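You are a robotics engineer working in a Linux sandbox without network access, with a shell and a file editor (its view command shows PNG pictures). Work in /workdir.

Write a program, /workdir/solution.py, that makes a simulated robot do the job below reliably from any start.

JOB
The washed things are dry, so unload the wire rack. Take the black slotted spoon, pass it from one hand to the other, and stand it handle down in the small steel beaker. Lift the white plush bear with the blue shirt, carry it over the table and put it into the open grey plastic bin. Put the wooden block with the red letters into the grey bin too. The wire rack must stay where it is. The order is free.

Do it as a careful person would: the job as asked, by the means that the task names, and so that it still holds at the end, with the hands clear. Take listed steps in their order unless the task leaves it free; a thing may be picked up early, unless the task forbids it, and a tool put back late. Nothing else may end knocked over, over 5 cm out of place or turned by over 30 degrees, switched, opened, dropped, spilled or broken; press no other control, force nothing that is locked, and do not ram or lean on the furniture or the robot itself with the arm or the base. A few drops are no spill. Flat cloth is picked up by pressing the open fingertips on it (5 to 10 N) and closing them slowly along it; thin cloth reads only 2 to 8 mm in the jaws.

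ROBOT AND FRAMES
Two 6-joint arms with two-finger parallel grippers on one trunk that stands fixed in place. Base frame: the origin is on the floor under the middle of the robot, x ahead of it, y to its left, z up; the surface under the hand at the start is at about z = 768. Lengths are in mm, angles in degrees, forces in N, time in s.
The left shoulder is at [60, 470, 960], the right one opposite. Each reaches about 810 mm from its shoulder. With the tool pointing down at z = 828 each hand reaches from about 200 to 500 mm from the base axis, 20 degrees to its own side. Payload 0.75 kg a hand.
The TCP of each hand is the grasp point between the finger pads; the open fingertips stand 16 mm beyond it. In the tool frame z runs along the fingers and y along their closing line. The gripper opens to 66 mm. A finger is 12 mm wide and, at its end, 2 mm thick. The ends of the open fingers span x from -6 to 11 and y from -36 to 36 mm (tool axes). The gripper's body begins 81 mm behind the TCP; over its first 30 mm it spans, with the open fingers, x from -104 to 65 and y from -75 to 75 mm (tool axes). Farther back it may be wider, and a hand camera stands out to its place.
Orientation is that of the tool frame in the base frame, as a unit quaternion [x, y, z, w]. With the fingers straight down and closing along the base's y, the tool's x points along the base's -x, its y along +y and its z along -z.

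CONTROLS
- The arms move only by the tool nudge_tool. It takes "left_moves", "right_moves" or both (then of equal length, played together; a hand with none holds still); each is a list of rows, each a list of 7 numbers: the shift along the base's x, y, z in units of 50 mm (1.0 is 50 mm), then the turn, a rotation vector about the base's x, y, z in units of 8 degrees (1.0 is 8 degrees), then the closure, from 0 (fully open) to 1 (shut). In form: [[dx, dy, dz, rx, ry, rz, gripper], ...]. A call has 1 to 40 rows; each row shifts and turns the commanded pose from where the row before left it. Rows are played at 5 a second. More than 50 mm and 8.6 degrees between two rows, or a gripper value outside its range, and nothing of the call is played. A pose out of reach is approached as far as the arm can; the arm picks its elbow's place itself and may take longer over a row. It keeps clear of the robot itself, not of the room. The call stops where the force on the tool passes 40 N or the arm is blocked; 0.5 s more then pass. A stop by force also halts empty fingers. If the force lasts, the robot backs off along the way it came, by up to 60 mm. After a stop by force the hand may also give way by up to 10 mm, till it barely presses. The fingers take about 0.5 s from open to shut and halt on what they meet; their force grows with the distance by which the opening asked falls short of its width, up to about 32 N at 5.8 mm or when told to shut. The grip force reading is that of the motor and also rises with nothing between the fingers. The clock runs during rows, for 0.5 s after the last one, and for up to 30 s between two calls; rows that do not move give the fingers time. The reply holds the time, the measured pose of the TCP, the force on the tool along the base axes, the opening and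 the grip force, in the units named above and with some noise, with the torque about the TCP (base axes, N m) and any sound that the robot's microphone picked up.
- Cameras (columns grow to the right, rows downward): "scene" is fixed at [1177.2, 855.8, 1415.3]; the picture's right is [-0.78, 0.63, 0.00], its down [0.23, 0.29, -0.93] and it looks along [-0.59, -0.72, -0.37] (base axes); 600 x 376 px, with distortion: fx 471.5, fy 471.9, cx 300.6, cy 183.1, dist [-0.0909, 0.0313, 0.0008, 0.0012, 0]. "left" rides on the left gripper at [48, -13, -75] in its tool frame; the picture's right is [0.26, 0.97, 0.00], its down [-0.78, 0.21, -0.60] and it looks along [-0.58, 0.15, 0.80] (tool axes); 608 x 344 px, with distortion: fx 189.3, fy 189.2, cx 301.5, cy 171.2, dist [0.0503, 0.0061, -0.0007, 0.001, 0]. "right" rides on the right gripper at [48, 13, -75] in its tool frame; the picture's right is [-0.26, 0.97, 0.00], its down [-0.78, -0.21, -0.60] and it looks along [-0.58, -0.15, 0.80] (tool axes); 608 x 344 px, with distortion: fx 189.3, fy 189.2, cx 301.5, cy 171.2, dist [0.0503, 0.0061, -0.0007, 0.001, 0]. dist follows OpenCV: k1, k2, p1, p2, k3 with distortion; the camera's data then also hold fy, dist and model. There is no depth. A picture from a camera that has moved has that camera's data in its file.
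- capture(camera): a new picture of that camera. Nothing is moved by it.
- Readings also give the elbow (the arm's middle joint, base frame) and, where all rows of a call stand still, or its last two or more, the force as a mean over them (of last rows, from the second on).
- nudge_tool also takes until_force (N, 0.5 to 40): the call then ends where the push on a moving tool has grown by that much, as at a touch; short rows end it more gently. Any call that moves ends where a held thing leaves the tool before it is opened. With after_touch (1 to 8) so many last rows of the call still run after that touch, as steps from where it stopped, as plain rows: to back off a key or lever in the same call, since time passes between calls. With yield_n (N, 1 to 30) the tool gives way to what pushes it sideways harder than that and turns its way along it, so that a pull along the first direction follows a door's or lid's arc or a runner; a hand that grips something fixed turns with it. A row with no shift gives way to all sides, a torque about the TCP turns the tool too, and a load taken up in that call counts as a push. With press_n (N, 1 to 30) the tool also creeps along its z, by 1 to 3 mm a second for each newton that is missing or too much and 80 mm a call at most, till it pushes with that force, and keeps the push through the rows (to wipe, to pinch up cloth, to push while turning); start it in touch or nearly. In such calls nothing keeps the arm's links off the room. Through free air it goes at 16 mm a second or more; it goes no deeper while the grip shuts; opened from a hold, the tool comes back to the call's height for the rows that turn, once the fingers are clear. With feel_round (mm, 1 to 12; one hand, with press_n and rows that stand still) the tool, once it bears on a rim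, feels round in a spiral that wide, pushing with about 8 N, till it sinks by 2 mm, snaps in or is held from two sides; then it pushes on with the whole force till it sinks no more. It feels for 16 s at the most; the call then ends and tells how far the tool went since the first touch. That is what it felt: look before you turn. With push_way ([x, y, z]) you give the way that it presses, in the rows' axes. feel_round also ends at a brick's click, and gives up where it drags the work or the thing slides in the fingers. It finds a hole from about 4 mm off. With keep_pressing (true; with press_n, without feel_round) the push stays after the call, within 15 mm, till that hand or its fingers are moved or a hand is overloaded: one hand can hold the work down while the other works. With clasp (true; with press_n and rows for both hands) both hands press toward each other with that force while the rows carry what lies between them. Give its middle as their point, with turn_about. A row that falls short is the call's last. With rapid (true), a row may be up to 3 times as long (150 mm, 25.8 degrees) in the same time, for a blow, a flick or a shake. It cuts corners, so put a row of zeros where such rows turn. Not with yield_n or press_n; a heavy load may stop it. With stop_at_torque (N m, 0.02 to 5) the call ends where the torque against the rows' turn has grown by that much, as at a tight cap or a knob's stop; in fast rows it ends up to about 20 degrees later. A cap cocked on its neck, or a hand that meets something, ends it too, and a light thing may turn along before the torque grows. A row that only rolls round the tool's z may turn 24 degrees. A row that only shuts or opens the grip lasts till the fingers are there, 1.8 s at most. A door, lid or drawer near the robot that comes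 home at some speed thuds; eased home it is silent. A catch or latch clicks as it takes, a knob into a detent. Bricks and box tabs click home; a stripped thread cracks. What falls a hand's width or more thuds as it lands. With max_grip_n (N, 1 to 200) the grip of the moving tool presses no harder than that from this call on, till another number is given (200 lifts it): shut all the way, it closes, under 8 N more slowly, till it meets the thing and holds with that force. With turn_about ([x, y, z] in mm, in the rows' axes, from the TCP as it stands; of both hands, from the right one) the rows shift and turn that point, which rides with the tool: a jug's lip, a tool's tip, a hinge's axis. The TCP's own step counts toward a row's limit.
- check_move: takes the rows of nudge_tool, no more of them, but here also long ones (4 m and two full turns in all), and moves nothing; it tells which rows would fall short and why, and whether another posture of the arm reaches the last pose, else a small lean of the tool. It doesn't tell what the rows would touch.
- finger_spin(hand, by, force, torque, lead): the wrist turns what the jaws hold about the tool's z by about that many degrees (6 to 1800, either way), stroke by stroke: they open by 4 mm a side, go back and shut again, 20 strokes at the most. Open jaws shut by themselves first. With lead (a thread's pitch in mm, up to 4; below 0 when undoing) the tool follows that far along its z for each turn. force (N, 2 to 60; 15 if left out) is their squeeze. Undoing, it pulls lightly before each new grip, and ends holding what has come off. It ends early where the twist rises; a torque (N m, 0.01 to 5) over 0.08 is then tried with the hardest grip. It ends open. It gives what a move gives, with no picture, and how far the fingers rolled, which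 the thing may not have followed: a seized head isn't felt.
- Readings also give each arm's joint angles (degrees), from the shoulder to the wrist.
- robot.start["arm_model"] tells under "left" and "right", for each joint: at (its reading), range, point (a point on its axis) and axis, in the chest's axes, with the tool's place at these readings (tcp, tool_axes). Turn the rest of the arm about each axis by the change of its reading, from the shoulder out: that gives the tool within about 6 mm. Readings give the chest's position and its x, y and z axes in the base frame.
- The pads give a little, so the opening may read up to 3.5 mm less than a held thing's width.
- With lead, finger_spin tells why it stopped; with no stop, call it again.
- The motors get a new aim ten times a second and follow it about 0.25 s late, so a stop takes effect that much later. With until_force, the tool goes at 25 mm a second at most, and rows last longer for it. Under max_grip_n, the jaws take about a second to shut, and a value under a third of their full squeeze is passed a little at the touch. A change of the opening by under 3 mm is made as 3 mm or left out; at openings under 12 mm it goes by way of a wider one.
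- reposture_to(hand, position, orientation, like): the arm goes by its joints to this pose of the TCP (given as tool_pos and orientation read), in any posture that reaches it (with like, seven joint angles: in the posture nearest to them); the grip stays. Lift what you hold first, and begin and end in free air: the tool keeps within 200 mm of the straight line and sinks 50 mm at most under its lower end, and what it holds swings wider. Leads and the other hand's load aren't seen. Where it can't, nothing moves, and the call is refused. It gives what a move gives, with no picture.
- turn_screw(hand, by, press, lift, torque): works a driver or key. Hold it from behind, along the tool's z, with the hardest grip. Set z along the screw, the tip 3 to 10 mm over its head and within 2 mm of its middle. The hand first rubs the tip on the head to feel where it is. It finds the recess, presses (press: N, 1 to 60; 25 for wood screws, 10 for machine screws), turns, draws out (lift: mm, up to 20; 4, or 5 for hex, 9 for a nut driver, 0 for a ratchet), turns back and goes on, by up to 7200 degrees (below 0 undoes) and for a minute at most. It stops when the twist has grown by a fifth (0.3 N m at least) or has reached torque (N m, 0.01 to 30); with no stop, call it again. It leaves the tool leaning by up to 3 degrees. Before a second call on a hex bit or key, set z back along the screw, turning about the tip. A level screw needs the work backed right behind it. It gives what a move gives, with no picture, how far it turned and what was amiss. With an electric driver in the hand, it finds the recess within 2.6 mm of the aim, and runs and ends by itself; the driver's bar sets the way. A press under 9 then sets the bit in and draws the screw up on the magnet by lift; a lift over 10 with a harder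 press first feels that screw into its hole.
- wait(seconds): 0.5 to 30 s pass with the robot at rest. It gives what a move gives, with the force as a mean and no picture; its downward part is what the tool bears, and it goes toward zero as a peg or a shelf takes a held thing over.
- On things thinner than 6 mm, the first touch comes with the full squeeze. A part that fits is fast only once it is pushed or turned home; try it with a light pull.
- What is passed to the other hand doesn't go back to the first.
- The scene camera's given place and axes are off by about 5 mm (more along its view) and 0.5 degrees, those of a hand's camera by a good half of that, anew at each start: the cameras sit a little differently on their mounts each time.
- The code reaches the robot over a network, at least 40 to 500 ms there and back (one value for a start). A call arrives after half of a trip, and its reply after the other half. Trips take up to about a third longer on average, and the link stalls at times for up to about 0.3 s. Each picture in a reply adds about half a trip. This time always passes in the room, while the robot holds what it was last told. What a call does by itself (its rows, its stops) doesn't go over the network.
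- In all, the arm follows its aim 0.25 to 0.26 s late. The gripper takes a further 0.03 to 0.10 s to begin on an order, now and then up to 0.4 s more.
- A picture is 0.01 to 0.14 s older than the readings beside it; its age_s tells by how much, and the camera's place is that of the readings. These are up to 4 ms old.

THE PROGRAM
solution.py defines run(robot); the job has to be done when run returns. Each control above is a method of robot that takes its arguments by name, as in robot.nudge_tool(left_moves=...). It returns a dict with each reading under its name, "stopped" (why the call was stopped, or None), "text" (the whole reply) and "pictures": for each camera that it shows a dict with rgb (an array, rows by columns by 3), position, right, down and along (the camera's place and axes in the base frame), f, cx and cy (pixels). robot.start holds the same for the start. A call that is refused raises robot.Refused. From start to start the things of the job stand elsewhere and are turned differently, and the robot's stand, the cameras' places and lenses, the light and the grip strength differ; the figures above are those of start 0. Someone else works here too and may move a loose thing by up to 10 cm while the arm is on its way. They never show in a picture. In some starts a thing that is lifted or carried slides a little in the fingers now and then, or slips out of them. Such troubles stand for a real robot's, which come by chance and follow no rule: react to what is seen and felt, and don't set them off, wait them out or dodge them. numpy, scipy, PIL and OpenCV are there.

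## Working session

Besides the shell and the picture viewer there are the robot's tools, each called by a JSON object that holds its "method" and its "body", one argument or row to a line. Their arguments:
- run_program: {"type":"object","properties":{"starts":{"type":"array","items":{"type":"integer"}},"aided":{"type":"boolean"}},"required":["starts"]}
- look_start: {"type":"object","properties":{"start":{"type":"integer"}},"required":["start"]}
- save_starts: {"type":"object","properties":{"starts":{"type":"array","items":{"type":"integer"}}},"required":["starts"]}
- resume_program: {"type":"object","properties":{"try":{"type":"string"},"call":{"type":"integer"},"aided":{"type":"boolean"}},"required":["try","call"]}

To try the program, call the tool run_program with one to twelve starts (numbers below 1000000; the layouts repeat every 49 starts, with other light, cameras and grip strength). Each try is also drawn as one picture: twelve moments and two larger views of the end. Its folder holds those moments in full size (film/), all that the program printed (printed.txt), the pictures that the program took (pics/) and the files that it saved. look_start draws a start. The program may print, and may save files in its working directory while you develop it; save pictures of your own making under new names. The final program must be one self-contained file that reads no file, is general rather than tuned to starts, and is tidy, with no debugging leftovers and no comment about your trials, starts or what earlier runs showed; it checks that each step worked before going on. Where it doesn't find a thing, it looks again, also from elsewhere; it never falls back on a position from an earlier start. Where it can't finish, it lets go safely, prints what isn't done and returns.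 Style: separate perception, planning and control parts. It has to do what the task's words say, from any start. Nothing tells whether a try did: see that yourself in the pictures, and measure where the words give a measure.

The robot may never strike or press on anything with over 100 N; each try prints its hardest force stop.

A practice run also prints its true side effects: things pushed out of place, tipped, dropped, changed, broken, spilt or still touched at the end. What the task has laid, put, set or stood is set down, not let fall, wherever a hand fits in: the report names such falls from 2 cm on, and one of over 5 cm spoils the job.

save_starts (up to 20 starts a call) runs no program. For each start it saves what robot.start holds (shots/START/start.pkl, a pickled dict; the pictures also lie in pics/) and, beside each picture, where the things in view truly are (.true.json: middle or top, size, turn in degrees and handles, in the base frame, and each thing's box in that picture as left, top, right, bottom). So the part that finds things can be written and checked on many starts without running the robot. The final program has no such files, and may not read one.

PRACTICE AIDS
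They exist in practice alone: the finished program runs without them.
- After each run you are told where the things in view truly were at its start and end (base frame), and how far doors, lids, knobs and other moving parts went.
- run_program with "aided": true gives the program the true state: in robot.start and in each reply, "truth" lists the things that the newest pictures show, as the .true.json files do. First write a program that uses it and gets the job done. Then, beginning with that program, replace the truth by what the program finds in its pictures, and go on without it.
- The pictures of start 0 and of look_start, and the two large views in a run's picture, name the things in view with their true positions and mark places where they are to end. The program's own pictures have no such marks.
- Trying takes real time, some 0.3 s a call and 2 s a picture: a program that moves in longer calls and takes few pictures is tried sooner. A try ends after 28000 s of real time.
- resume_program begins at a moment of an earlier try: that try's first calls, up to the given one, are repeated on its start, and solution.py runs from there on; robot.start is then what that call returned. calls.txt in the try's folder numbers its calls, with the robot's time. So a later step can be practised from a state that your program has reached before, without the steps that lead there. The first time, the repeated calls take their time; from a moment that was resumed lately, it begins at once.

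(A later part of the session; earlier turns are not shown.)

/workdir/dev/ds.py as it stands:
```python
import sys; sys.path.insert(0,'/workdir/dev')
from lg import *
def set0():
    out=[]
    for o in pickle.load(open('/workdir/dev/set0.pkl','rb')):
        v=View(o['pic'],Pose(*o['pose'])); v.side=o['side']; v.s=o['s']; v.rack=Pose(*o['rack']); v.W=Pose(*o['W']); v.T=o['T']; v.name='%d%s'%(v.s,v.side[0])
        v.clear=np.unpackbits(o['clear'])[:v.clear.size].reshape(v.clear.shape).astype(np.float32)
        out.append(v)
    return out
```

```bash
cd /workdir && cat runs/014_start7/printed.txt | cut -c1-220; cat dev/t_st.py dev/show.py
```

```text
  [8 9s] hint bear c 0.78 s 1.00 v 1.00 sure [ 511.  -137.5  807.4] err [-3.8  0.8  5.4  5.1]
  [8 9s] hint block c 0.19 s 0.97 v 1.00 NO [524.1   1.5 783.2] err [ 0.9  1.  -1.8  2.1]
  [10 14s] spot block c 0.24 s 0.98 v 1.00 fits [511.7   0.6 784. ] err [-11.6   0.1  -1.    7.8]
  [11 14s] hint block c 0.37 s 0.97 v 1.00 sure [523.2   1.4 783.3] err [-0.   0.8 -1.7  0.9]
  [13 18s] spot block c 0.11 s 1.03 v 1.00 NO [507.4 -12.9 784.8] err [-15.9 -13.4  -0.2 -13.7]
  [14 18s] hint block c 0.20 s 1.07 v 1.00 fits [524.1   1.8 783.2] err [ 0.9  1.3 -1.8  3. ]
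  [16 20s] spot block c 0.11 s 1.08 v 1.00 NO [524.1   0.  785.2] err [ 0.8 -0.5  0.2  1.1]
  [17 20s] hint block c 0.20 s 0.96 v 1.00 fits [524.3   1.2 782.9] err [ 1.   0.7 -2.1  3.8]
  [19 24s] spot block c 0.13 s 1.05 v 1.00 NO [510.   -0.3 785. ] err [-13.3  -0.9  -0.   13.3]
  [20 24s] hint block c 0.20 s 0.96 v 1.00 NO [523.8   1.6 783. ] err [ 0.5  1.1 -2.   1.9]
  [22 28s] spot block c 0.05 s 0.85 v 1.00 NO [ 385.7 -313.3  785.1] err [-137.6 -313.8    0.1  -35.9]
  [23 28s] hint block c 0.29 s 1.03 v 1.00 sure [524.2   1.6 783.1] err [ 1.   1.  -1.9  2.5]
  [25 32s] spot block c 0.30 s 1.03 v 1.00 sure [522.6   1.6 784.4] err [-0.7  1.  -0.6  1.3]
  [25 32s] hint spoon c 0.83 s 0.73 v 0.70 fits [337.3 -57.  777.4] err [ 2.5 -0.4 -4.1  0.2]
  [25 32s] hint bin c 0.87 s 0.53 v 0.55 fits [ 378.5 -452.9  843. ] err [ 0.3  1.   0.  -0. ]
  [27 43s] spot bin c 0.75 s 0.80 v 0.98 sure [ 378.  -454.2  843. ] err [-0.1 -0.3  0.   0.6]
  [27 43s] hint beaker c 0.98 s 1.00 v 0.78 fits [491.7 188.4 868. ] err [-0.9  3.3  0.   0. ]
  [29 45s] spot beaker c 0.96 s 1.00 v 1.00 sure [494.1 188.7 868. ] err [1.5 3.6 0.  0. ]
  [32 50s] spot bear c 0.83 s 0.98 v 0.99 sure [ 512.1 -137.2  807.1] err [-2.7  1.1  5.1 -3.3]
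  [32 50s] take the bear right cost 0.5 gap 15 [ 37  35  61   0  45 -17] z [ 22  18 -96]
  [35 55s] confirm bear c 0.67 s 0.98 v 0.96 sure [ 516.4 -139.2  808.1] err [ 1.6 -0.9  6.1 -5.5]
  [38 58s] confirm bear c 0.70 s 0.79 v 0.82 sure [ 517.5 -139.8  808. ] err [ 2.7 -1.4  6.  -5.6]
    [39] TRUTH plush toy [526.0, -124.0, 802.0] -> [529.0, -119.0, 800.0] None None
  [40 62s] eased right [-0.  -0.2  0.   1.9 -0.4 -0. ] F [-16.9 -12.5   2.1]
  [41 65s] took right width 10.1 [6.2 1.2 1.3]
  [43 70s] set the bear down right cost 0.4 gap 20 [  2  64 114  10  33 -58] z [  9  11 -99]
  [50 81s] hint bin c 0.37 s 0.74 v 0.99 fits [ 359.8 -472.1  843. ] err [-18.4 -18.2   0.   -0.8]
  [52 85s] spot bin c 0.55 s 0.78 v 0.99 sure [ 378.2 -457.7  843. ] err [ 0.1 -3.7  0.   0.1]
  [52 85s] set the bear down right cost 0.2 gap 20 [  2  64 114  10  33 -59] z [  9  11 -99]
  [56 86s] hint bin c 0.57 s 0.77 v 0.99 sure [ 377.7 -456.8  843. ] err [-0.4 -2.9  0.   0.1]
  [58 92s] eased right [ 0.1 -0.1  0.  -0.4 -0.3 -1.9] F [-0.7 -1.6  9.8]
  [63 98s] spot bear c 0.76 s 1.00 v 1.00 sure [ 396.1 -457.8  807.4] err [ 3.  -4.6  6.4 -1.2]
  [66 106s] spot block c 0.36 s 0.98 v 1.00 sure [523.9   0.9 785.3] err [0.6 0.4 0.3 1.9]
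  [66 106s] take the block right cost 2.1 gap 12 [  48   20   40   -6   39 -136] z [ 38  31 -87]
  [69 112s] confirm block c 0.39 s 0.86 v 1.00 sure [523.3   1.2 785.2] err [-0.   0.7  0.2  1.1]
  [72 115s] confirm block c 0.59 s 0.85 v 1.00 sure [523.8   1.9 783.9] err [ 0.5  1.4 -1.1  1.4]
    [73] stopped: stopped in row 7 (right hand): the force on the tool changed by as much as was asked; the commanded pose now lies on the row's line, as far along as t
  [73 118s] eased right [ 0.1  0.2 -0.  -1.7 -0.3 -0.3] F [ 1.3  1.8 -1.4]
    [74] TRUTH letter block [532.0, 15.0, 785.0] -> [529.0, 15.0, 789.0] -81.0 18
  [74 120s] took right width 32.9 [ 3.4  0.  10. ]
  [76 125s] set the block down right cost 1.6 gap 12 [  0  70 125 -10  38 -43] z [ -9 -11 -99]
  [83 138s] hint bin c 0.60 s 0.86 v 1.00 sure [ 379.8 -456.3  843. ] err [ 1.6 -2.3  0.   2. ]
    [85] stopped: stopped in row 7 (right hand): the force on the tool changed by as much as was asked; the commanded pose now lies on the row's line, as far along as t
  [87 146s] eased right [-0.2 -0.3 -0.   0.4 -0.7 -0.1] F [-15.2  -1.   21.1]
  [92 152s] spot block c 0.55 s 0.88 v 1.00 sure [ 309.1 -509.8  785. ] err [ 0.8 -5.1 -4.   0.2]
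  [95 160s] spot spoon c 0.75 s 0.91 v 1.00 sure [336.1 -56.6 778.7] err [ 1.7  0.3 -3.4 -2.6]
  [95 160s] spot beaker c 0.91 s 1.00 v 1.00 sure [490.4 183.7 868. ] err [-2.1 -1.4  0.   0. ]
  [95 160s] take the spoon right cost 0.1 gap 19 [  52   32   56    1   62 -133] z [   0    5 -100]
  [97 165s] confirm spoon c 0.54 s 1.00 v 1.00 fits [339.6 -58.  780.3] err [ 5.1 -1.1 -1.8 -0.7]
  [99 166s] confirm spoon c 0.57 s 1.01 v 1.00 fits [340.6 -57.1 780. ] err [ 6.2 -0.2 -2.1 -1.4]
  [100 170s] eased right [ 0.  -0.3  0.3  1.1 -0.6  0.6] F [3.9 2.2 4.9]
  [101 172s] took right width 9.8 [-51.9   0.   20. ]
  [103 178s] take the spoon over left cost 0.1 gap 40 [-31  68 101 -98  43  28] z [ 17 -92 -35]
  [107 187s] held spoon c 0.38 s 0.61 v 0.57 NO [400.2  11.2 965.2] err [-0.   0.9 -5.2 -5.9] change [ 2.1 -4.8  2.7] tip [41.5  4.1 -4.9] tilt 56/47
  [107 187s] held spoon c 0.57 s 0.61 v 0.64 fits [401.6  13.9 966.4] err [ 1.4  3.5 -3.4 -5.1] change [  4.5 -13.6   1.4] tip [41.1  1.1 11.5] tilt 47/47
  [111 195s] eased left [ 0.1  0.2 -0.1 -1.2  1.4 -1.7] F [-9.5  8.7 -0.5]
  [113 197s] took left width 2.2 [15.7 16.  78.2]
  [118 200s] held spoon c 0.94 s 0.66 v 0.73 fits [402.2  12.1 964.7] err [ 1.2  2.7 -3.1  4.9] change [ 2.8 -0.4  8.2] tip [ 30.5  27.3 178.1] tilt 48/49
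  [118 200s] reach the beaker left cost 0.2 gap 40 [-27  56  69 -15  66  23] z [  7 -25 -97]
  [120 204s] hint beaker c 0.52 s 1.00 v 1.00 fits [492.2 181.5 868. ] err [-0.4 -3.6  0.   0. ]
  [124 210s] held spoon c 0.87 s 0.64 v 0.82 sure [ 435.8  156.6 1011.3] err [  3.2   3.7  -0.7 113.6] change [-0.2 -0.1 -1.2] tip [ 30.4  27.7 179. ] tilt 6/6
  [126 214s] eased left [ 0.  -0.2 -0.1 -0.5 -0.2  0.3] F [-7.7  4.  -1.5]
  [128 214s] hint beaker c 0.95 s 1.00 v 1.00 sure [492.1 184.8 868. ] err [-0.4 -0.3  0.   0. ]
  [128 214s] held spoon c 0.95 s 0.52 v 0.80 fits [479.5 190.5 992.6] err [  3.3   4.4   1.7 113.9] change [-0.2 -0.3 -0.6] tip [ 29.4  27.9 176.5] tilt 6/6
  [129 216s] eased left [-0.5 -0.6  0.2  0.5  0.4  2.5] F [ 2.6 -2.   6.2]
  [130 219s] eased left [0.3 0.1 0.  1.6 0.8 0.7] F [ 2.6 -0.6  6.2]
  [131 221s] eased left [-0.2  0.1 -0.1 -0.7 -0.   0.1] F [ 8.1 -3.3 10.1]
  [132 221s] hint beaker c 0.92 s 1.00 v 1.00 sure [492.9 184.  868. ] err [ 0.4 -1.1  0.   0. ]
    [133] TRUTH slotted spoon [490.0, 199.0, 876.0] -> [478.0, 206.0, 869.0] 74.0 22
  [139 226s] stands spoon c 0.79 s 1.00 v 0.40 fits [465.8 189.1 868. ] err [ -9.9  -1.8   1.9 169.9]
  [139 226s] overall 0.48654425
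  [144 229s] stands spoon c 0.82 s 1.00 v 0.38 fits [470.4 197.6 866.1] err [ -5.2   6.8  -0.  166.1]
  [144 229s] overall 0.47725433
  [149 234s] stands spoon c 0.79 s 1.00 v 0.38 fits [471.6 199.5 867.2] err [ -4.1   8.5   1.1 170.9]
  [149 234s] overall 0.36498234
Trouble: the spoon doesn't stand in the beaker
  [154 250s] spot spoon c 0.45 s 1.07 v 1.00 NO [479.7 190.6 779.3] err [ 10.5  -3.8 -91.8 -11.6]
  [155 250s] hint spoon c 0.38 s 0.98 v 1.00 NO [560.6 -94.8 773.6] err [  87.9 -283.3  -97.5  105. ]
  [157 259s] spot spoon c 0.33 s 0.94 v 0.95 NO [ 560.1 -189.   778.5] err [  91.3 -381.9  -92.8    9.2]
  [158 259s] hint spoon c 0.95 s 0.70 v 0.68 fits [599.8 131.9 779.2] err [ 122.8  -60.7  -91.2 -160.9]
  [160 264s] spot spoon c 0.13 s 1.07 v 1.00 NO [515.1 138.2 780.8] err [ 43.3 -50.2 -89.9  94.9]
  [161 264s] hint spoon c 0.36 s 1.01 v 1.00 NO [560.6 -86.  775.2] err [  88.  -274.6  -96.1  106.2]
  [163 269s] spot spoon c 0.42 s 0.75 v 0.71 NO [455.2 -39.7 776.9] err [ -21.4 -232.   -94.1 -164.7]
  [164 269s] hint spoon c 0.83 s 0.68 v 1.00 sure [398.2 -50.1 777.2] err [ -72.9 -238.5  -92.8   90.1]
  [166 273s] spot spoon c 0.54 s 0.95 v 0.96 fits [342.8 -34.2 777.1] err [-130.1 -230.8  -93.5  -77.1]
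  [167 273s] hint spoon c 0.61 s 1.01 v 1.00 sure [637.8 393.3 776.8] err [167.6 204.2 -93.8  74.1]
  [169 283s] spot spoon c 0.00 s 1.07 v 1.00 NO [513.3 397.1 779. ] err [ 44.6 204.5 -92.   15.6]
  [170 283s] hint spoon c 0.87 s 0.68 v 1.00 sure [382.  -85.1 777.2] err [ -91.7 -280.6  -95.   -91.6]
  [172 294s] spot spoon c 0.28 s 1.07 v 1.00 NO [457.6 -42.8 777.6] err [ -19.2 -235.   -93.3 -166.3]
  [173 294s] hint spoon c 0.79 s 0.69 v 1.00 sure [398.3 -49.7 778.1] err [ -73.  -238.   -92.    89.7]
  [175 302s] spot spoon c 0.14 s 0.95 v 1.00 NO [354.6 -43.2 777.2] err [-122.  -235.8  -94.  -161.2]
  [176 302s] hint spoon c 0.54 s 0.98 v 1.00 fits [ 370.9 -107.8  777.5] err [-103.8 -304.   -93.  -101.1]
Trouble: the spoon is not to be seen
  [178 307s] spot spoon c 0.42 s 1.07 v 1.00 NO [476.6 192.2 781.7] err [  7.1  -2.  -89.8 -11.4]
  [179 307s] hint spoon c 0.83 s 0.68 v 1.00 sure [397.8 -51.2 776.4] err [ -73.7 -239.5  -93.6   90.2]
  [181 316s] spot spoon c 0.48 s 0.98 v 0.97 fits [343.5 -38.  775.3] err [-129.1 -234.4  -95.8  -75.1]
  [182 316s] hint spoon c 0.63 s 0.98 v 1.00 sure [629.8 382.1 781. ] err [159.6 192.9 -89.8  72.9]
  [184 325s] spot spoon c 0.00 s 1.07 v 1.00 NO [505.2 385.9 779. ] err [ 36.6 193.4 -92.   15.6]
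  [185 325s] hint spoon c 0.38 s 0.77 v 1.00 NO [346.3  65.  776.7] err [-128.9 -129.6  -95.3 -123.9]
    [186] TRUTH slotted spoon [478.0, 206.0, 869.0] -> [482.0, 213.0, 869.0] 25.0 21
  [187 330s] spot spoon c 0.27 s 1.07 v 1.00 NO [466.2  39.1 778.9] err [ -14.7 -160.1  -91.8 -118. ]
  [188 330s] hint spoon c 0.65 s 1.07 v 1.00 sure [617.6 420.6 776.3] err [139.5 217.6 -94.9 -48.7]
  [190 337s] spot spoon c 0.00 s 0.32 v 0.29 NO [493.1 424.4 779. ] err [ 20.3 224.9 -92.   64.6]
  [191 337s] hint spoon c 0.41 s 0.93 v 1.00 NO [563.7 -32.5 781. ] err [  86.5 -235.9  -89.9  -27.8]
  [193 341s] spot spoon c 0.62 s 0.98 v 0.95 sure [603.8  74.3 777.6] err [ 122.7 -125.   -92.6 -116.3]
Trouble: the left hand has no room or reach to take the spoon
  [195 344s] spot spoon c 0.42 s 0.61 v 0.60 NO [479.1  62.7 783.3] err [   2.7 -132.6  -87.3  151.1]
  [196 344s] hint spoon c 0.58 s 0.82 v 0.76 fits [468.3 -94.9 777.2] err [  -4.5 -294.3  -93.9   63.7]
  [198 348s] spot spoon c 0.31 s 1.02 v 0.94 NO [ 463.4 -182.8  778.1] err [  -9.4 -382.3  -92.9   63.2]
  [199 348s] hint spoon c 0.36 s 1.01 v 1.00 NO [560.4 -88.9 772.7] err [  83.8 -284.5  -98.6  155.4]
  [201 353s] spot spoon c 0.34 s 1.07 v 1.00 NO [501.  166.  778.7] err [ 27.9 -32.  -92.4  86.6]
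  [202 353s] hint spoon c 0.34 s 0.99 v 1.00 NO [563.9   0.8 775. ] err [  87.3 -194.6  -96.1  153.6]
  [204 359s] spot spoon c 0.41 s 0.80 v 0.76 NO [532.  -44.4 776.8] err [  50.8 -243.4  -92.9 -120.9]
  [205 359s] hint spoon c 0.61 s 1.07 v 0.98 sure [635.6 151.3 776.8] err [ 154.6  -48.2  -93.7 -111.6]
  [207 363s] spot spoon c 0.94 s 0.73 v 0.69 fits [596.9  69.8 778.2] err [ 115.8 -129.8  -91.7 -116.8]
  [208 363s] hint spoon c 0.92 s 0.75 v 0.71 fits [599.6  69.6 779.2] err [ 118.4 -129.9  -90.6 -116.9]
  [210 368s] spot spoon c 0.28 s 1.07 v 1.00 NO [568.6  85.  782.5] err [  87.7 -114.3  -88.3 -115.7]
  [211 368s] hint spoon c 0.67 s 1.00 v 1.00 sure [593.5 355.4 782.7] err [114.2 152.5 -87.3 -58.6]
  [213 376s] spot spoon c 0.00 s 1.07 v 1.00 NO [469.  323.2 779. ] err [ -9.9 120.4 -92.  -55.4]
  [214 376s] hint spoon c 0.71 s 0.77 v 0.73 fits [386.9 100.1 782.2] err [ -92.5 -101.5  -89.6  -72.5]
    [215] TRUTH slotted spoon [482.0, 213.0, 869.0] -> [479.0, 205.0, 869.0] 25.0 21
  [216 380s] spot spoon c 0.29 s 1.07 v 1.00 NO [460.5  73.1 777.5] err [  -9.4 -118.8  -93.7   63.1]
  [217 380s] hint spoon c 0.52 s 0.78 v 0.76 fits [619.9  67.5 781.8] err [ 150.3 -124.1  -89.3   62.7]
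Trouble: the spoon is not to be seen
    [218] TRUTH slotted spoon [479.0, 205.0, 869.0] -> [482.0, 212.0, 868.0] 56.0 22
  [219 388s] spot spoon c 0.38 s 0.80 v 0.74 NO [477.9  48.1 779.9] err [   1.6 -146.1  -89.5  120.8]
  [220 388s] hint spoon c 0.57 s 0.80 v 0.73 fits [468.3 -94.8 776.7] err [  -4.5 -293.3  -93.3   33.1]
  [222 393s] spot spoon c 0.29 s 1.01 v 0.91 NO [ 463.  -180.7  779.9] err [  -9.8 -379.   -90.    35.9]
  [223 393s] hint spoon c 0.35 s 1.02 v 1.00 NO [560.5 -87.5 773.1] err [  83.8 -282.1  -97.2  124.4]
  [225 397s] spot spoon c 0.26 s 1.07 v 1.00 NO [446.7 123.6 776.6] err [ -33.8  -77.3  -92.  -111.9]
  [226 397s] hint spoon c 0.40 s 0.94 v 1.00 NO [561.6 -47.7 775.3] err [  84.4 -250.2  -94.6  -59. ]
  [228 402s] spot spoon c 0.31 s 1.07 v 1.00 NO [555.7 -44.2 776.8] err [  83.1 -242.5  -92.9   35.2]
  [229 402s] hint spoon c 0.52 s 0.99 v 1.00 fits [ 369.8 -115.1  776.5] err [-109.  -317.2  -93.   -83. ]
  [231 407s] spot spoon c 0.00 s 0.52 v 0.50 NO [689.2  78.  779. ] err [ 216.5 -120.4  -91.    33.6]
  [232 407s] hint spoon c 0.71 s 0.82 v 1.00 sure [ 622.3 -248.4  776.1] err [ 145.4 -450.7  -94.   -54.1]
  [234 412s] spot spoon c 0.33 s 1.07 v 1.00 NO [ 536.6 -191.5  779.1] err [  63.9 -389.9  -90.8   33.3]
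  [235 412s] hint spoon c 0.60 s 0.87 v 1.00 fits [671.  110.3 781. ] err [197.8 -88.  -89.8  36.6]
  [237 418s] spot spoon c 0.30 s 1.07 v 1.00 NO [467.9 223.9 779.3] err [-11.5  28.7 -90.4 163.7]
  [238 418s] hint spoon c 0.77 s 0.68 v 1.00 sure [400.8 -44.2 780. ] err [ -74.8 -238.4  -89.   108.1]
  [240 423s] spot spoon c 0.17 s 1.00 v 1.00 NO [375.3 -40.  776.5] err [-105.6 -238.1  -93.2 -147.6]
  [241 423s] hint spoon c 0.51 s 1.01 v 1.00 fits [ 370.1 -115.4  776.5] err [-108.6 -317.5  -92.9  -83.1]
Trouble: the spoon is not to be seen
Not done: spoon into the beaker
cpu 94 s
import sys; sys.path.insert(0,'/workdir/dev')
from show import *
ims=[]
for run in sys.argv[1:]:
    log,V=load(run); raw=pickle.load(open('/workdir/runs/%s/log.pkl'%run,'rb'))
    for e in [e for e in raw[2] if e['what']=='stands'][:1]:
        vs=used(e,V); bk=Pose(*raw[3][e['n']]['places']['beaker']); t=time.time()
        f=find_standing(vs,bk); print(run,'%.2f %.2f'%(f.contrast,f.overall),f.pose.p-bk.p,tilt_of(f.pose.R[:,0]),time.time()-t)
        ims+=[tile(v,SPOON,f.pose,str(v.n)) for v in vs]
montage(ims[:12],3,'/workdir/view/a.png')
# show.py run event-index... : pictures that a sighting used, with the fit drawn
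import sys; sys.path.insert(0,'/workdir/dev')
from t_find import *
TH={t.name:t for t in (BEAKER,BIN,BLOCK,BEAR,SPOON)}
def events(run): return pickle.load(open('/workdir/runs/'+run+'/log.pkl','rb'))[2]
def used(e,V):
    k=e['view']; vs=[V[k]]
    while k>0 and V[k-1].n==V[k].n-1 and len(vs)<3: k-=1; vs.insert(0,V[k])
    return vs
def tile(v,th,pose,label,mask=True):
    im=cv2.cvtColor(v.rgb,4).copy()
    if mask:
        cs,_=cv2.findContours((v.clear<.5).astype(np.uint8),cv2.RETR_LIST,cv2.CHAIN_APPROX_NONE); cv2.drawContours(im,cs,-1,(200,120,0),1)
    if th: draw(im,v,th,pose)
    cv2.putText(im,label,(3,338),0,.5,(0,255,255)); return im[:344] if im.shape[0]<=344 else im[16:360]
if __name__=='__main__':
    ims=[]
    for a in sys.argv[1:]:
        if 'start' in a: run=a; log,V=load(run); E=events(run); continue
        n=int(a); es=[e for e in E if e['n']==n]
        if not es: v=[v for v in V if v.n==n][0]; ims.append(tile(v,None,None,'%d %s'%(n,v.side))); continue
        for v in used(es[0],V):
            im=tile(v,TH[es[0]['thing']],Pose(*es[0]['pose']),'%d %s'%(v.n,v.side))
            ims.append(im)
    montage(ims,3,'/workdir/view/a.png')
```

```bash
cd /workdir && python dev/t_st.py 014_start7 014_start5 014_start3 014_start4
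```

```text
014_start7 0.79 0.49 [-26.3   4.4  -0. ] 21.671313526416473 0.30124855041503906
014_start5 0.94 0.72 [-8.4 22.9 -3.7] 22.146568756545022 0.2496662139892578
014_start3 0.89 0.90 [-19.3   7.8   1.6] 19.559071184032828 0.25667595863342285
014_start4 0.92 0.73 [-5.9 18.1  3.2] 17.140871426758036 0.24829578399658203
```

View /workdir/view/a.png

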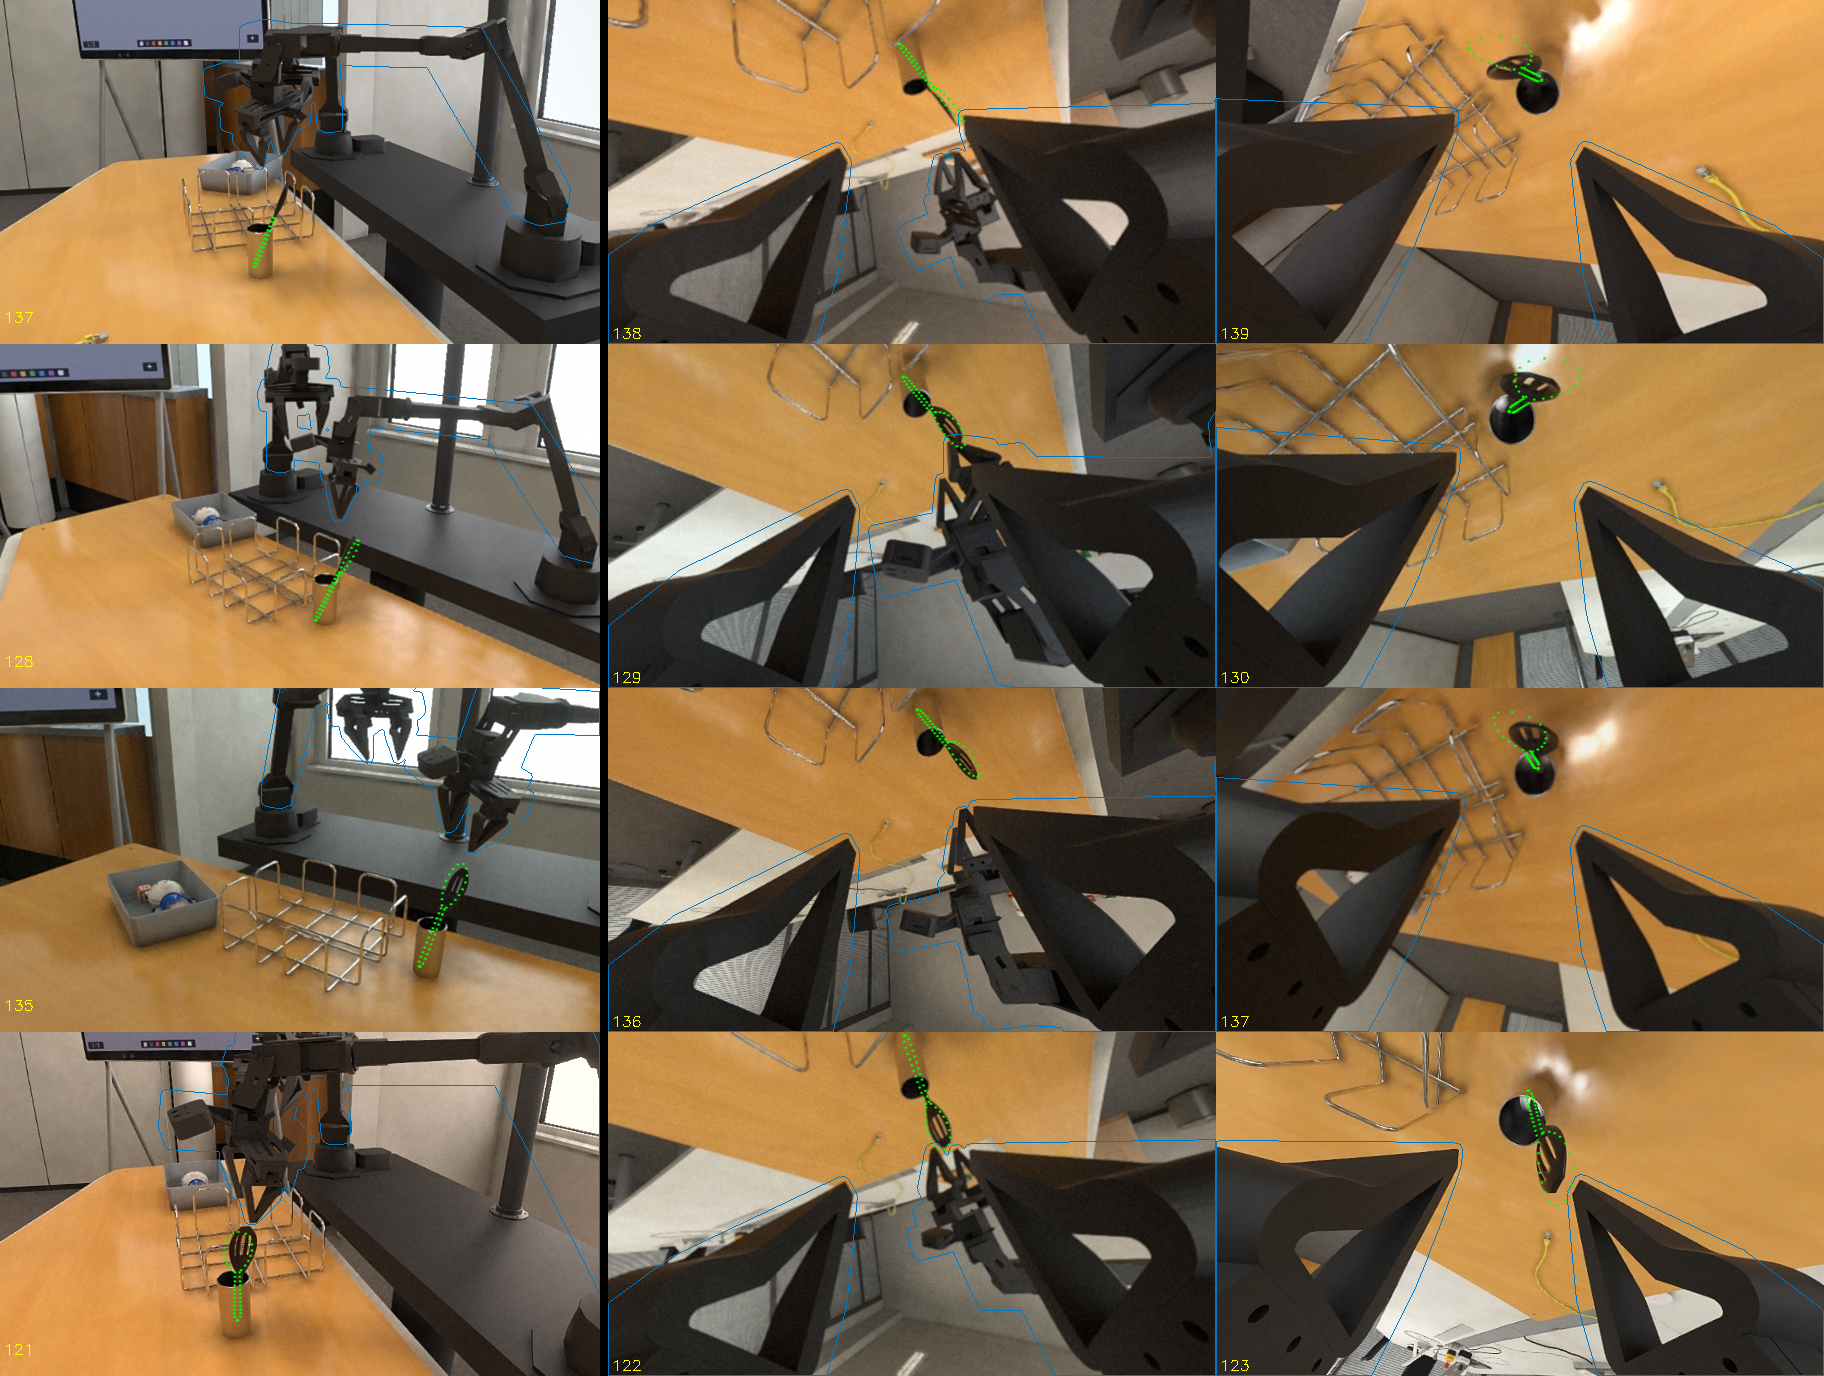

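View /workdir/runs/014_start5/film.png

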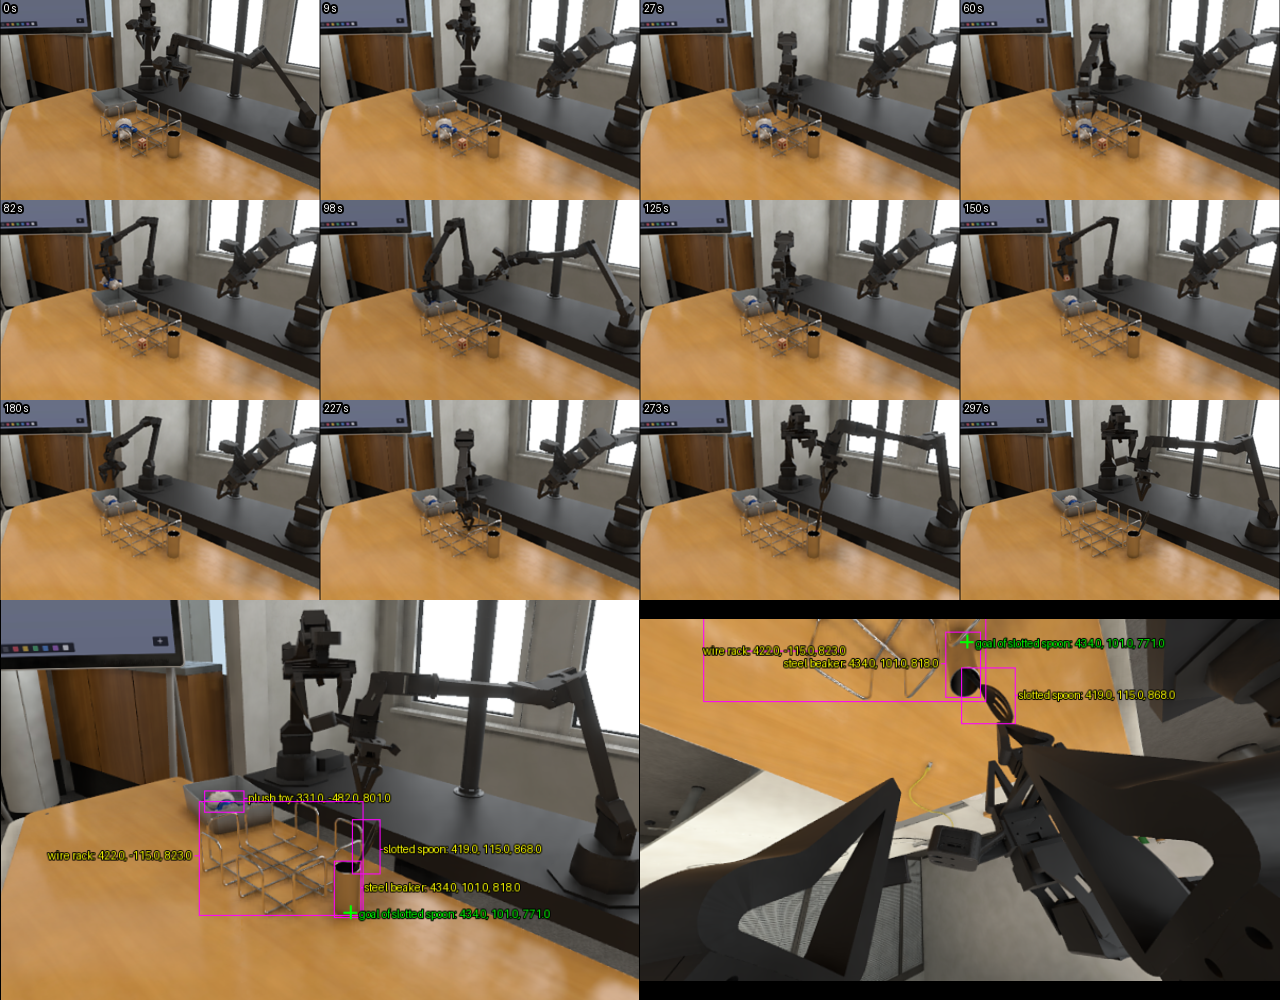

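```bash
cd /workdir && cat runs/014_start5/printed.txt | cut -c1-200
```

```text
  [8 12s] hint bear c 0.82 s 1.00 v 1.00 sure [ 470.2 -191.4  805.8] err [-2.2  1.   3.8  4.2]
  [8 12s] hint block c 0.14 s 1.00 v 1.00 NO [480.8 -52.2 783.5] err [ 0.9  1.3 -1.5  2.7]
  [10 20s] spot block c 0.18 s 0.88 v 1.00 NO [480.7 -53.1 785. ] err [ 0.8  0.4 -0.   0.3]
  [11 20s] hint block c 0.17 s 0.88 v 1.00 NO [480.  -52.5 783.6] err [ 0.1  1.  -1.4  1.6]
  [13 27s] spot block c 0.36 s 0.92 v 1.00 sure [480.  -52.8 785.1] err [0.  0.7 0.1 0.7]
  [13 27s] hint spoon c 0.83 s 0.70 v 0.69 fits [ 295.  -111.6  777.8] err [ 3.1  0.3 -3.8  0.3]
  [13 27s] hint bin c 0.67 s 0.76 v 0.96 sure [ 314.4 -512.2  843. ] 
  [15 39s] spot bin c 0.65 s 0.53 v 0.89 sure [ 312.9 -515.7  843. ] err [ 2.  -7.   0.   0.4]
  [15 39s] hint beaker c 0.97 s 1.00 v 1.00 sure [433.   84.4 868. ] err [-0.4  1.4  0.   0. ]
  [17 43s] spot beaker c 0.86 s 1.00 v 1.00 sure [432.1  85.6 868. ] err [-1.3  2.6  0.   0. ]
  [20 50s] spot bear c 0.85 s 1.00 v 0.98 sure [ 474.1 -194.1  808.3] err [ 1.6 -1.7  6.3 -3.2]
  [20 50s] take the bear right cost 0.5 gap 14 [ 36  45  82  -1  37 -19] z [ 22  18 -96]
  [23 56s] confirm bear c 0.66 s 0.93 v 0.94 sure [ 473.9 -193.6  809. ] err [ 1.5 -1.1  7.  -4. ]
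  [27 61s] confirm bear c 0.68 s 0.82 v 0.84 sure [ 472.5 -194.4  809. ] err [ 0.1 -1.9  7.  -4.8]
    [28] TRUTH plush toy [476.0, -174.0, 802.0] -> [477.0, -171.0, 800.0] None None
  [29 67s] eased right [-0.1 -0.1 -0.3  0.3 -0.3 -0.2] F [-11.4  -9.4   3.3]
  [30 70s] took right width 12.6 [5.6 0.  0.5]
  [32 76s] set the bear down right cost 0.4 gap 20 [ -8  71 127  11  35 -99] z [  3  14 -99]
  [38 89s] hint bin c 0.49 s 0.47 v 1.00 fits [ 313.3 -513.5  843. ] err [ 2.4 -4.9  0.   2.2]
  [40 98s] eased right [ 0.1 -0.7 -0.3  2.4 -0.6 -2.1] F [ 1.8 -1.8 12. ]
    [41] TRUTH plush toy [334.0, -486.0, 797.0] -> [334.0, -483.0, 801.0] None None
    [42] TRUTH plush toy [334.0, -483.0, 801.0] -> [331.0, -482.0, 801.0] None None
  [45 106s] spot bear c 0.73 s 1.00 v 0.96 sure [ 328.5 -501.8  807.1] err [ 4.4 -3.   6.1 -6.4]
  [48 119s] spot block c 0.36 s 0.85 v 1.00 sure [480.4 -52.4 784.7] err [ 0.5  1.1 -0.3  0.4]
  [48 119s] take the block right cost 0.9 gap 13 [  46   25   47    1   55 -137] z [ 14  21 -97]
  [50 125s] confirm block c 0.35 s 0.83 v 1.00 sure [480.4 -52.4 784.5] err [ 0.5  1.1 -0.5  1.8]
  [53 129s] confirm block c 0.66 s 0.79 v 1.00 sure [480.2 -52.1 783.2] err [ 0.3  1.4 -1.8  1. ]
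  [54 134s] eased right [ 0.2 -0.1  0.2 -1.2 -0.4  1.1] F [-15.9 -17.6   4.1]
  [55 135s] took right width 34.2 [ 2.5  0.  10.7]
  [57 141s] set the block down right cost 0.4 gap 16 [ -23   71  128   -3   33 -101] z [   0    0 -100]
  [63 156s] hint bin c 0.87 s 0.38 v 0.54 fits [ 311.  -513.7  843. ] err [ 0.  -5.   0.   1.1]
  [65 164s] eased right [-0.3 -0.5 -0.2 -1.3  0.5 -2.7] F [ 1.9 -1.5  8.9]
  [70 173s] spot block c 0.48 s 0.88 v 1.00 sure [ 294.9 -603.3  785. ] err [ 2.9 -5.9 -4.   0. ]
  [73 185s] spot spoon c 0.75 s 0.89 v 1.00 sure [ 294.3 -112.2  782.2] err [ 2.8 -0.   0.2 -0.2]
  [73 185s] take the spoon right cost 0.0 gap 19 [  54   42   75   -3   57 -132] z [   0    0 -100]
  [76 192s] confirm spoon c 0.58 s 0.91 v 1.00 fits [ 295.6 -111.8  782.5] err [ 4.   0.5  0.6 -0.9]
  [79 196s] confirm spoon c 0.59 s 0.91 v 1.00 fits [ 296.  -112.2  782.8] err [ 4.4 -0.   0.9 -0.2]
  [80 200s] eased right [ 0.4 -0.1 -0.3  0.6  0.4  1.2] F [0.3 1.6 5.5]
    [81] TRUTH slotted spoon [291.0, -96.0, 779.0] -> [290.0, -100.0, 778.0] 72.0 94
    [81] stopped: stopped in row 2 (right hand): the held thing left the tool; the commanded pose is now the measured one
    [82] TRUTH slotted spoon [290.0, -100.0, 778.0] -> [291.0, -106.0, 778.0] 64.0 94
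Trouble: the right hand has missed the spoon
  [86 214s] spot spoon c 0.79 s 0.89 v 0.89 sure [ 292.2 -124.9  779.6] err [   0.7   -0.8   -0.8 -179.1]
  [86 214s] take the spoon right cost 0.5 gap 14 [  46   45   82    6   55 -114] z [-13   6 -99]
  [89 219s] confirm spoon c 0.67 s 0.89 v 1.00 sure [ 293.9 -126.1  780.1] err [   2.5   -1.9   -0.4 -179.5]
  [92 223s] confirm spoon c 0.68 s 0.86 v 1.00 sure [ 295.4 -126.8  780.4] err [   3.9   -2.6   -0.1 -179.1]
  [93 228s] eased right [-0.1  0.  -0.2  0.2  0.1 -1. ] F [3.  2.1 5.1]
  [94 230s] took right width 10.5 [-66.5   0.   22. ]
  [96 236s] take the spoon over left cost 0.1 gap 40 [-32  67 100 -91  47  33] z [ 17 -92 -35]
  [100 245s] held spoon c 0.76 s 0.70 v 0.69 fits [402.5  17.1 975.2] err [  0.8   0.2   0.8 179.7] change [-0.5 -6.7  1.8] tip [26.8  0.1  6. ] tilt 55/57
  [104 256s] eased left [ 0.2  0.4  0.1  0.3  2.2 -1.6] F [-11.8   9.8   0.5]
  [106 259s] took left width 9.9 [18.7 16.  79.5]
  [111 263s] held spoon c 0.59 s 0.74 v 0.78 fits [ 408.2    6.6 1000.7] err [  1.9   6.6  -0.2 174.8] change [21.2  0.1  0.8] tip [ 31.4 -35.6 174.1] tilt 75/73
  [111 263s] reach the beaker left cost 0.4 gap 40 [-50  55  68  18  66 -11] z [ 33  -3 -94]
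  [113 268s] hint beaker c 0.98 s 1.00 v 1.00 sure [434.2  81.7 868. ] err [ 0.8 -1.3  0.   0. ]
  [116 273s] held spoon c 0.87 s 0.91 v 0.83 sure [ 456.4  138.5 1007.7] err [   2.3    2.7   -0.4 -105.7] change [-1.8 -2.7 -3.4] tip [ 27.1 -35.  182.1] tilt 9/9
  [117 277s] eased left [-0.2 -0.2 -0.1  1.1  0.1  0. ] F [-16.6  19.8 -13.2]
  [119 277s] hint beaker c 0.94 s 1.00 v 1.00 sure [433.8  82.  868. ] err [ 0.4 -1.   0.   0. ]
  [119 277s] held spoon c 0.93 s 0.73 v 0.76 fits [425.5  89.8 988.9] err [   2.1    1.6   -1.2 -100.8] change [ 0.  -0.4 -2.4] tip [ 25.8 -36.7 182.3] tilt 7/6
  [120 282s] eased left [-0.2 -0.2  0.4  0.2 -0.1  3.3] F [ 4.4 -4.8  6.6]
  [121 284s] eased left [-0.1  0.1 -0.2 -1.3 -0.6  2. ] F [ 1.8 -1.9  6.3]
  [122 287s] eased left [ 0.2 -0.1  0.1 -0.7 -0.1  0.9] F [ 3.8 -3.1  7.4]
  [123 287s] hint beaker c 0.94 s 0.85 v 0.97 sure [436.   81.1 868. ] err [ 2.5 -1.9  0.   0. ]
    [124] TRUTH slotted spoon [430.0, 104.0, 878.0] -> [419.0, 115.0, 868.0] 46.0 22
  [130 295s] stands spoon c 0.94 s 0.63 v 0.26 fits [425.4 104.9 864.3] err [  4.5  10.1  -0.8 179.5]
  [130 295s] overall 0.7234176
All done.
cpu 24 s
```

```bash
cd /workdir && grep -n -i "block" runs/014_start3/printed.txt | cut -c1-200; echo; grep -n -i -B0 -A0 "block\|eased" runs/014_start4/printed.txt | cut -c1-200; cat dev/t_find.py dev/sheet.py
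```

```text
2:  [8 10s] hint block c 0.13 s 1.12 v 1.00 NO [475.2 -39.5 782.3] err [ 1.8  0.2 -2.7 -0.5]
3:  [10 19s] spot block c 0.38 s 0.88 v 1.00 sure [474.5 -38.5 784.5] err [ 1.1  1.2 -0.5  0.8]
22:  [46 92s] spot block c 0.29 s 0.92 v 1.00 sure [470.6 -42.6 784.1] err [ -2.8  -2.8  -0.9 -44.2]
23:  [46 92s] take the block right cost 0.8 gap 11 [46 29 53  0 47  1] z [ 19  20 -96]
24:  [49 95s] confirm block c 0.28 s 0.96 v 1.00 sure [469.9 -42.4 784.4] err [ -3.5  -2.6  -0.6 -44. ]
25:  [52 98s] confirm block c 0.36 s 0.93 v 1.00 sure [477.4 -42.6 784.1] err [  4.   -2.8  -0.9 -44.7]
27:    [56] TRUTH letter block [484.0, -35.0, 785.0] -> [487.0, -38.0, 785.0] -93.0 0
28:Trouble: the right hand has missed the block
29:  [61 114s] spot block c 0.55 s 0.88 v 1.00 sure [478.6 -40.7 783.9] err [ 0.2  2.  -1.1  0.7]
30:  [61 114s] take the block right cost 0.8 gap 13 [  45   27   50    3   51 -135] z [ 14  20 -97]
31:  [63 119s] confirm block c 0.53 s 0.84 v 1.00 sure [478.3 -40.8 783.7] err [-0.1  1.9 -1.3  0.3]
32:  [65 121s] confirm block c 0.86 s 0.81 v 1.00 sure [478.7 -39.6 781.4] err [ 0.3  3.1 -3.6  0.1]
35:    [69] TRUTH letter block [487.0, -38.0, 785.0] -> [487.0, -34.0, 787.0] -92.0 8
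37:  [71 134s] set the block down right cost 0.7 gap 13 [ -6  47  84  -9  53 -65] z [ -6 -13 -99]
41:  [89 165s] spot block c 0.77 s 0.88 v 1.00 sure [ 505.5 -544.6  784.1] err [ 5.6  0.8 -4.9  0.7]

2:  [8 12s] hint block c 0.27 s 0.95 v 0.91 sure [482.8 -47.8 783.3] err [ 1.   0.  -1.7  2. ]
--
9:  [15 37s] spot block c 0.18 s 0.97 v 1.00 NO [482.9 -47.6 785.2] err [  1.1   0.3   0.2 -12.4]
--
14:  [22 51s] eased right [-0.2  0.5 -0.  -0.3 -0.4 -1.6] F [-12.7  -8.9   4.5]
--
18:  [34 78s] eased right [-0.3 -0.6 -0.5 -1.2  0.7  0.7] F [-0.7 -0.4  7.8]
--
22:  [42 96s] spot block c 0.34 s 0.90 v 1.00 sure [482.8 -47.4 785.2] err [ 1.   0.5  0.2 -1.2]
23:  [42 96s] take the block right cost 0.9 gap 12 [  44   26   48    7   55 -139] z [ 14  20 -97]
24:  [44 101s] confirm block c 0.38 s 0.82 v 1.00 sure [482.8 -47.1 785.2] err [ 1.1  0.8  0.2 -0.1]
25:  [46 103s] confirm block c 0.63 s 0.78 v 1.00 sure [482.9 -46.9 784.2] err [ 1.1  1.  -0.8  0.1]
--
27:  [49 109s] eased right [ 0.2  0.  -0.   0.1  0.4  0. ] F [-18.7 -17.    2.9]
28:    [50] TRUTH letter block [482.0, -35.0, 785.0] -> [483.0, -32.0, 786.0] -91.0 3
--
30:  [52 116s] set the block down right cost 0.4 gap 16 [ -21   41   74    3   58 -113] z [   0    0 -100]
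--
32:  [61 138s] eased right [ 0.2 -0.3 -0.  -2.6 -0.4 -0.7] F [-8.6  3.5  7.4]
33:    [62] TRUTH letter block [508.0, -634.0, 792.0] -> [508.0, -635.0, 789.0] 180.0 0
34:  [66 145s] spot block c 0.48 s 0.88 v 1.00 sure [ 507.8 -650.1  784.7] err [ 2.6 -2.1 -4.3 -0.6]
--
39:  [82 175s] eased right [-0.2  0.2  0.1 -0.4 -0.2 -0.7] F [-6.2 -6.8 -4.6]
--
43:  [94 203s] eased left [-0.2  0.  -0.  -0.2 -0.2 -0.6] F [-14.    7.8   1.2]
--
49:  [109 223s] eased left [ 0.1 -0.1 -0.   0.3 -1.4 -0.8] F [-18.9  13.6 -11.3]
--
52:  [112 226s] eased left [ 0.   0.5  0.1 -0.8 -2.7 -1.7] F [ 7.8 -6.   6.2]
53:  [113 229s] eased left [-0.2 -0.1  0.1  1.   1.   2.4] F [ 5.9 -5.   5.3]
54:  [115 232s] eased left [ 0.2 -0.1  0.1 -0.2  2.  -1.8] F [-12.3  10.4  -1. ]
import sys; sys.path.insert(0,'/workdir/dev')
from ds import *
def true_pose(th,T,W):
    n={'beaker':'steel beaker','bin':'grey toy bin','block':'letter block','spoon':'slotted spoon','bear':'plush toy'}[th.name]
    if n not in T: return None
    t=T[n]; c=np.array(t['centre'])
    if th is BEAR:
        k=np.array(t['corners']); ax=unit(flat(k[:2].mean(0)-k[2:].mean(0))); return W@Pose(c+ax*5,turn([0,0,yaw_of(ax)]))
    if th is SPOON: return W@Pose(c+4*heading(t['yaw']+90),turn([0,0,t['yaw']-90]))
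    if th is not BLOCK: c[2]=TABLE+th.rest
    return W@Pose(c,turn([0,0,t['yaw']]))
def draw(im,v,th,pose,col=(0,255,0)):
    eye=pose.local(v.pose.p)[None,None]
    for look,i,o,w in th.probes(eye,np.full((1,1,1),1.5)):
        if np.max(w)<=0: continue
        for u in v.project(pose.apply(((i+o)/2 if th is not BLOCK else i).reshape(-1,3))): cv2.circle(im,(int(u[0]*16),int(u[1]*16)),10,col,-1,16,4)
def err(th,f,t):
    dy=yaw_of(f.R[:,0])-yaw_of(t.R[:,0]); dy=(dy+th.period/2)%th.period-th.period/2 if th.period else 0
    return np.r_[f.p-t.p,dy]
if __name__=='__main__':
    S=set0(); th={t.name:t for t in (BEAKER,BIN,BLOCK,BEAR,SPOON)}[sys.argv[1]]; sides=sys.argv[2]; rad=float(sys.argv[3]); rng=np.random.default_rng(1); ims=[]; E=[]; t0=time.time()
    for v in S:
        if v.side[0] not in sides: continue
        t=true_pose(th,v.T,v.W)
        if t is None: continue
        shown=Search(th,[(v,t)]).contrast(np.zeros((1,6)),1.5)[1][0][0]
        f=find(th,[v],t.p+rng.uniform(-.5,.5,3)*rad,rad); e=err(th,f.pose,t); ok=norm(e[:2])<25 and abs(e[3])<20
        E.append([shown,f.sure,ok,f.contrast,*e])
        if (f.sure and not ok) or (shown>.6 and not f.sure):
            print(v.name,'%.2f %.2f %.2f'%(shown,f.shown,f.contrast),f.sure,e)
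            im=cv2.cvtColor(v.rgb,4).copy(); draw(im,v,th,f.pose); draw(im,v,th,t,(255,0,255)); cv2.putText(im,v.name,(3,338),0,.5,(0,255,255)); ims.append(im)
    E=np.array(E); g=(E[:,1]>0)&(E[:,2]>0); np.set_printoptions(precision=2)
    print(th.name,len(E),'visible',(E[:,0]>.6).sum(),'good',g.sum(),'false',((E[:,1]>0)&(E[:,2]==0)).sum(),'contrast',np.percentile(E[g,3],[5,50,95]),'wrong',np.percentile(E[E[:,2]==0,3],[50,90,100]) if (E[:,2]==0).any() else '','err',E[g,4:].mean(0),E[g,4:].std(0),'time %.2f'%((time.time()-t0)/len(E)))
    if ims: montage(ims[:9],3,'/workdir/view/a.png')
import sys; sys.path.insert(0,'/workdir/dev')
from lg import *
def wires(im,v,rack=None):
    for u in v.project((rack or v.rack).apply(RACK_POINTS)): cv2.circle(im,(int(u[0]*16),int(u[1]*16)),8,(0,255,0),-1,16,4)
if __name__=='__main__':
    log,V=load(sys.argv[1]); a,b=int(sys.argv[2]),int(sys.argv[3]); ims=[]
    for v in V[a:b]:
        im=cv2.cvtColor(v.rgb,4).copy()
        if len(sys.argv)>4: wires(im,v)
        cv2.putText(im,'%d %d %s %s'%(V.index(v),v.n,v.side,v.fitted),(3,338),0,.5,(0,255,255)); ims.append(im)
    montage(ims,3,'/workdir/view/a.png'); print(len(V))
```

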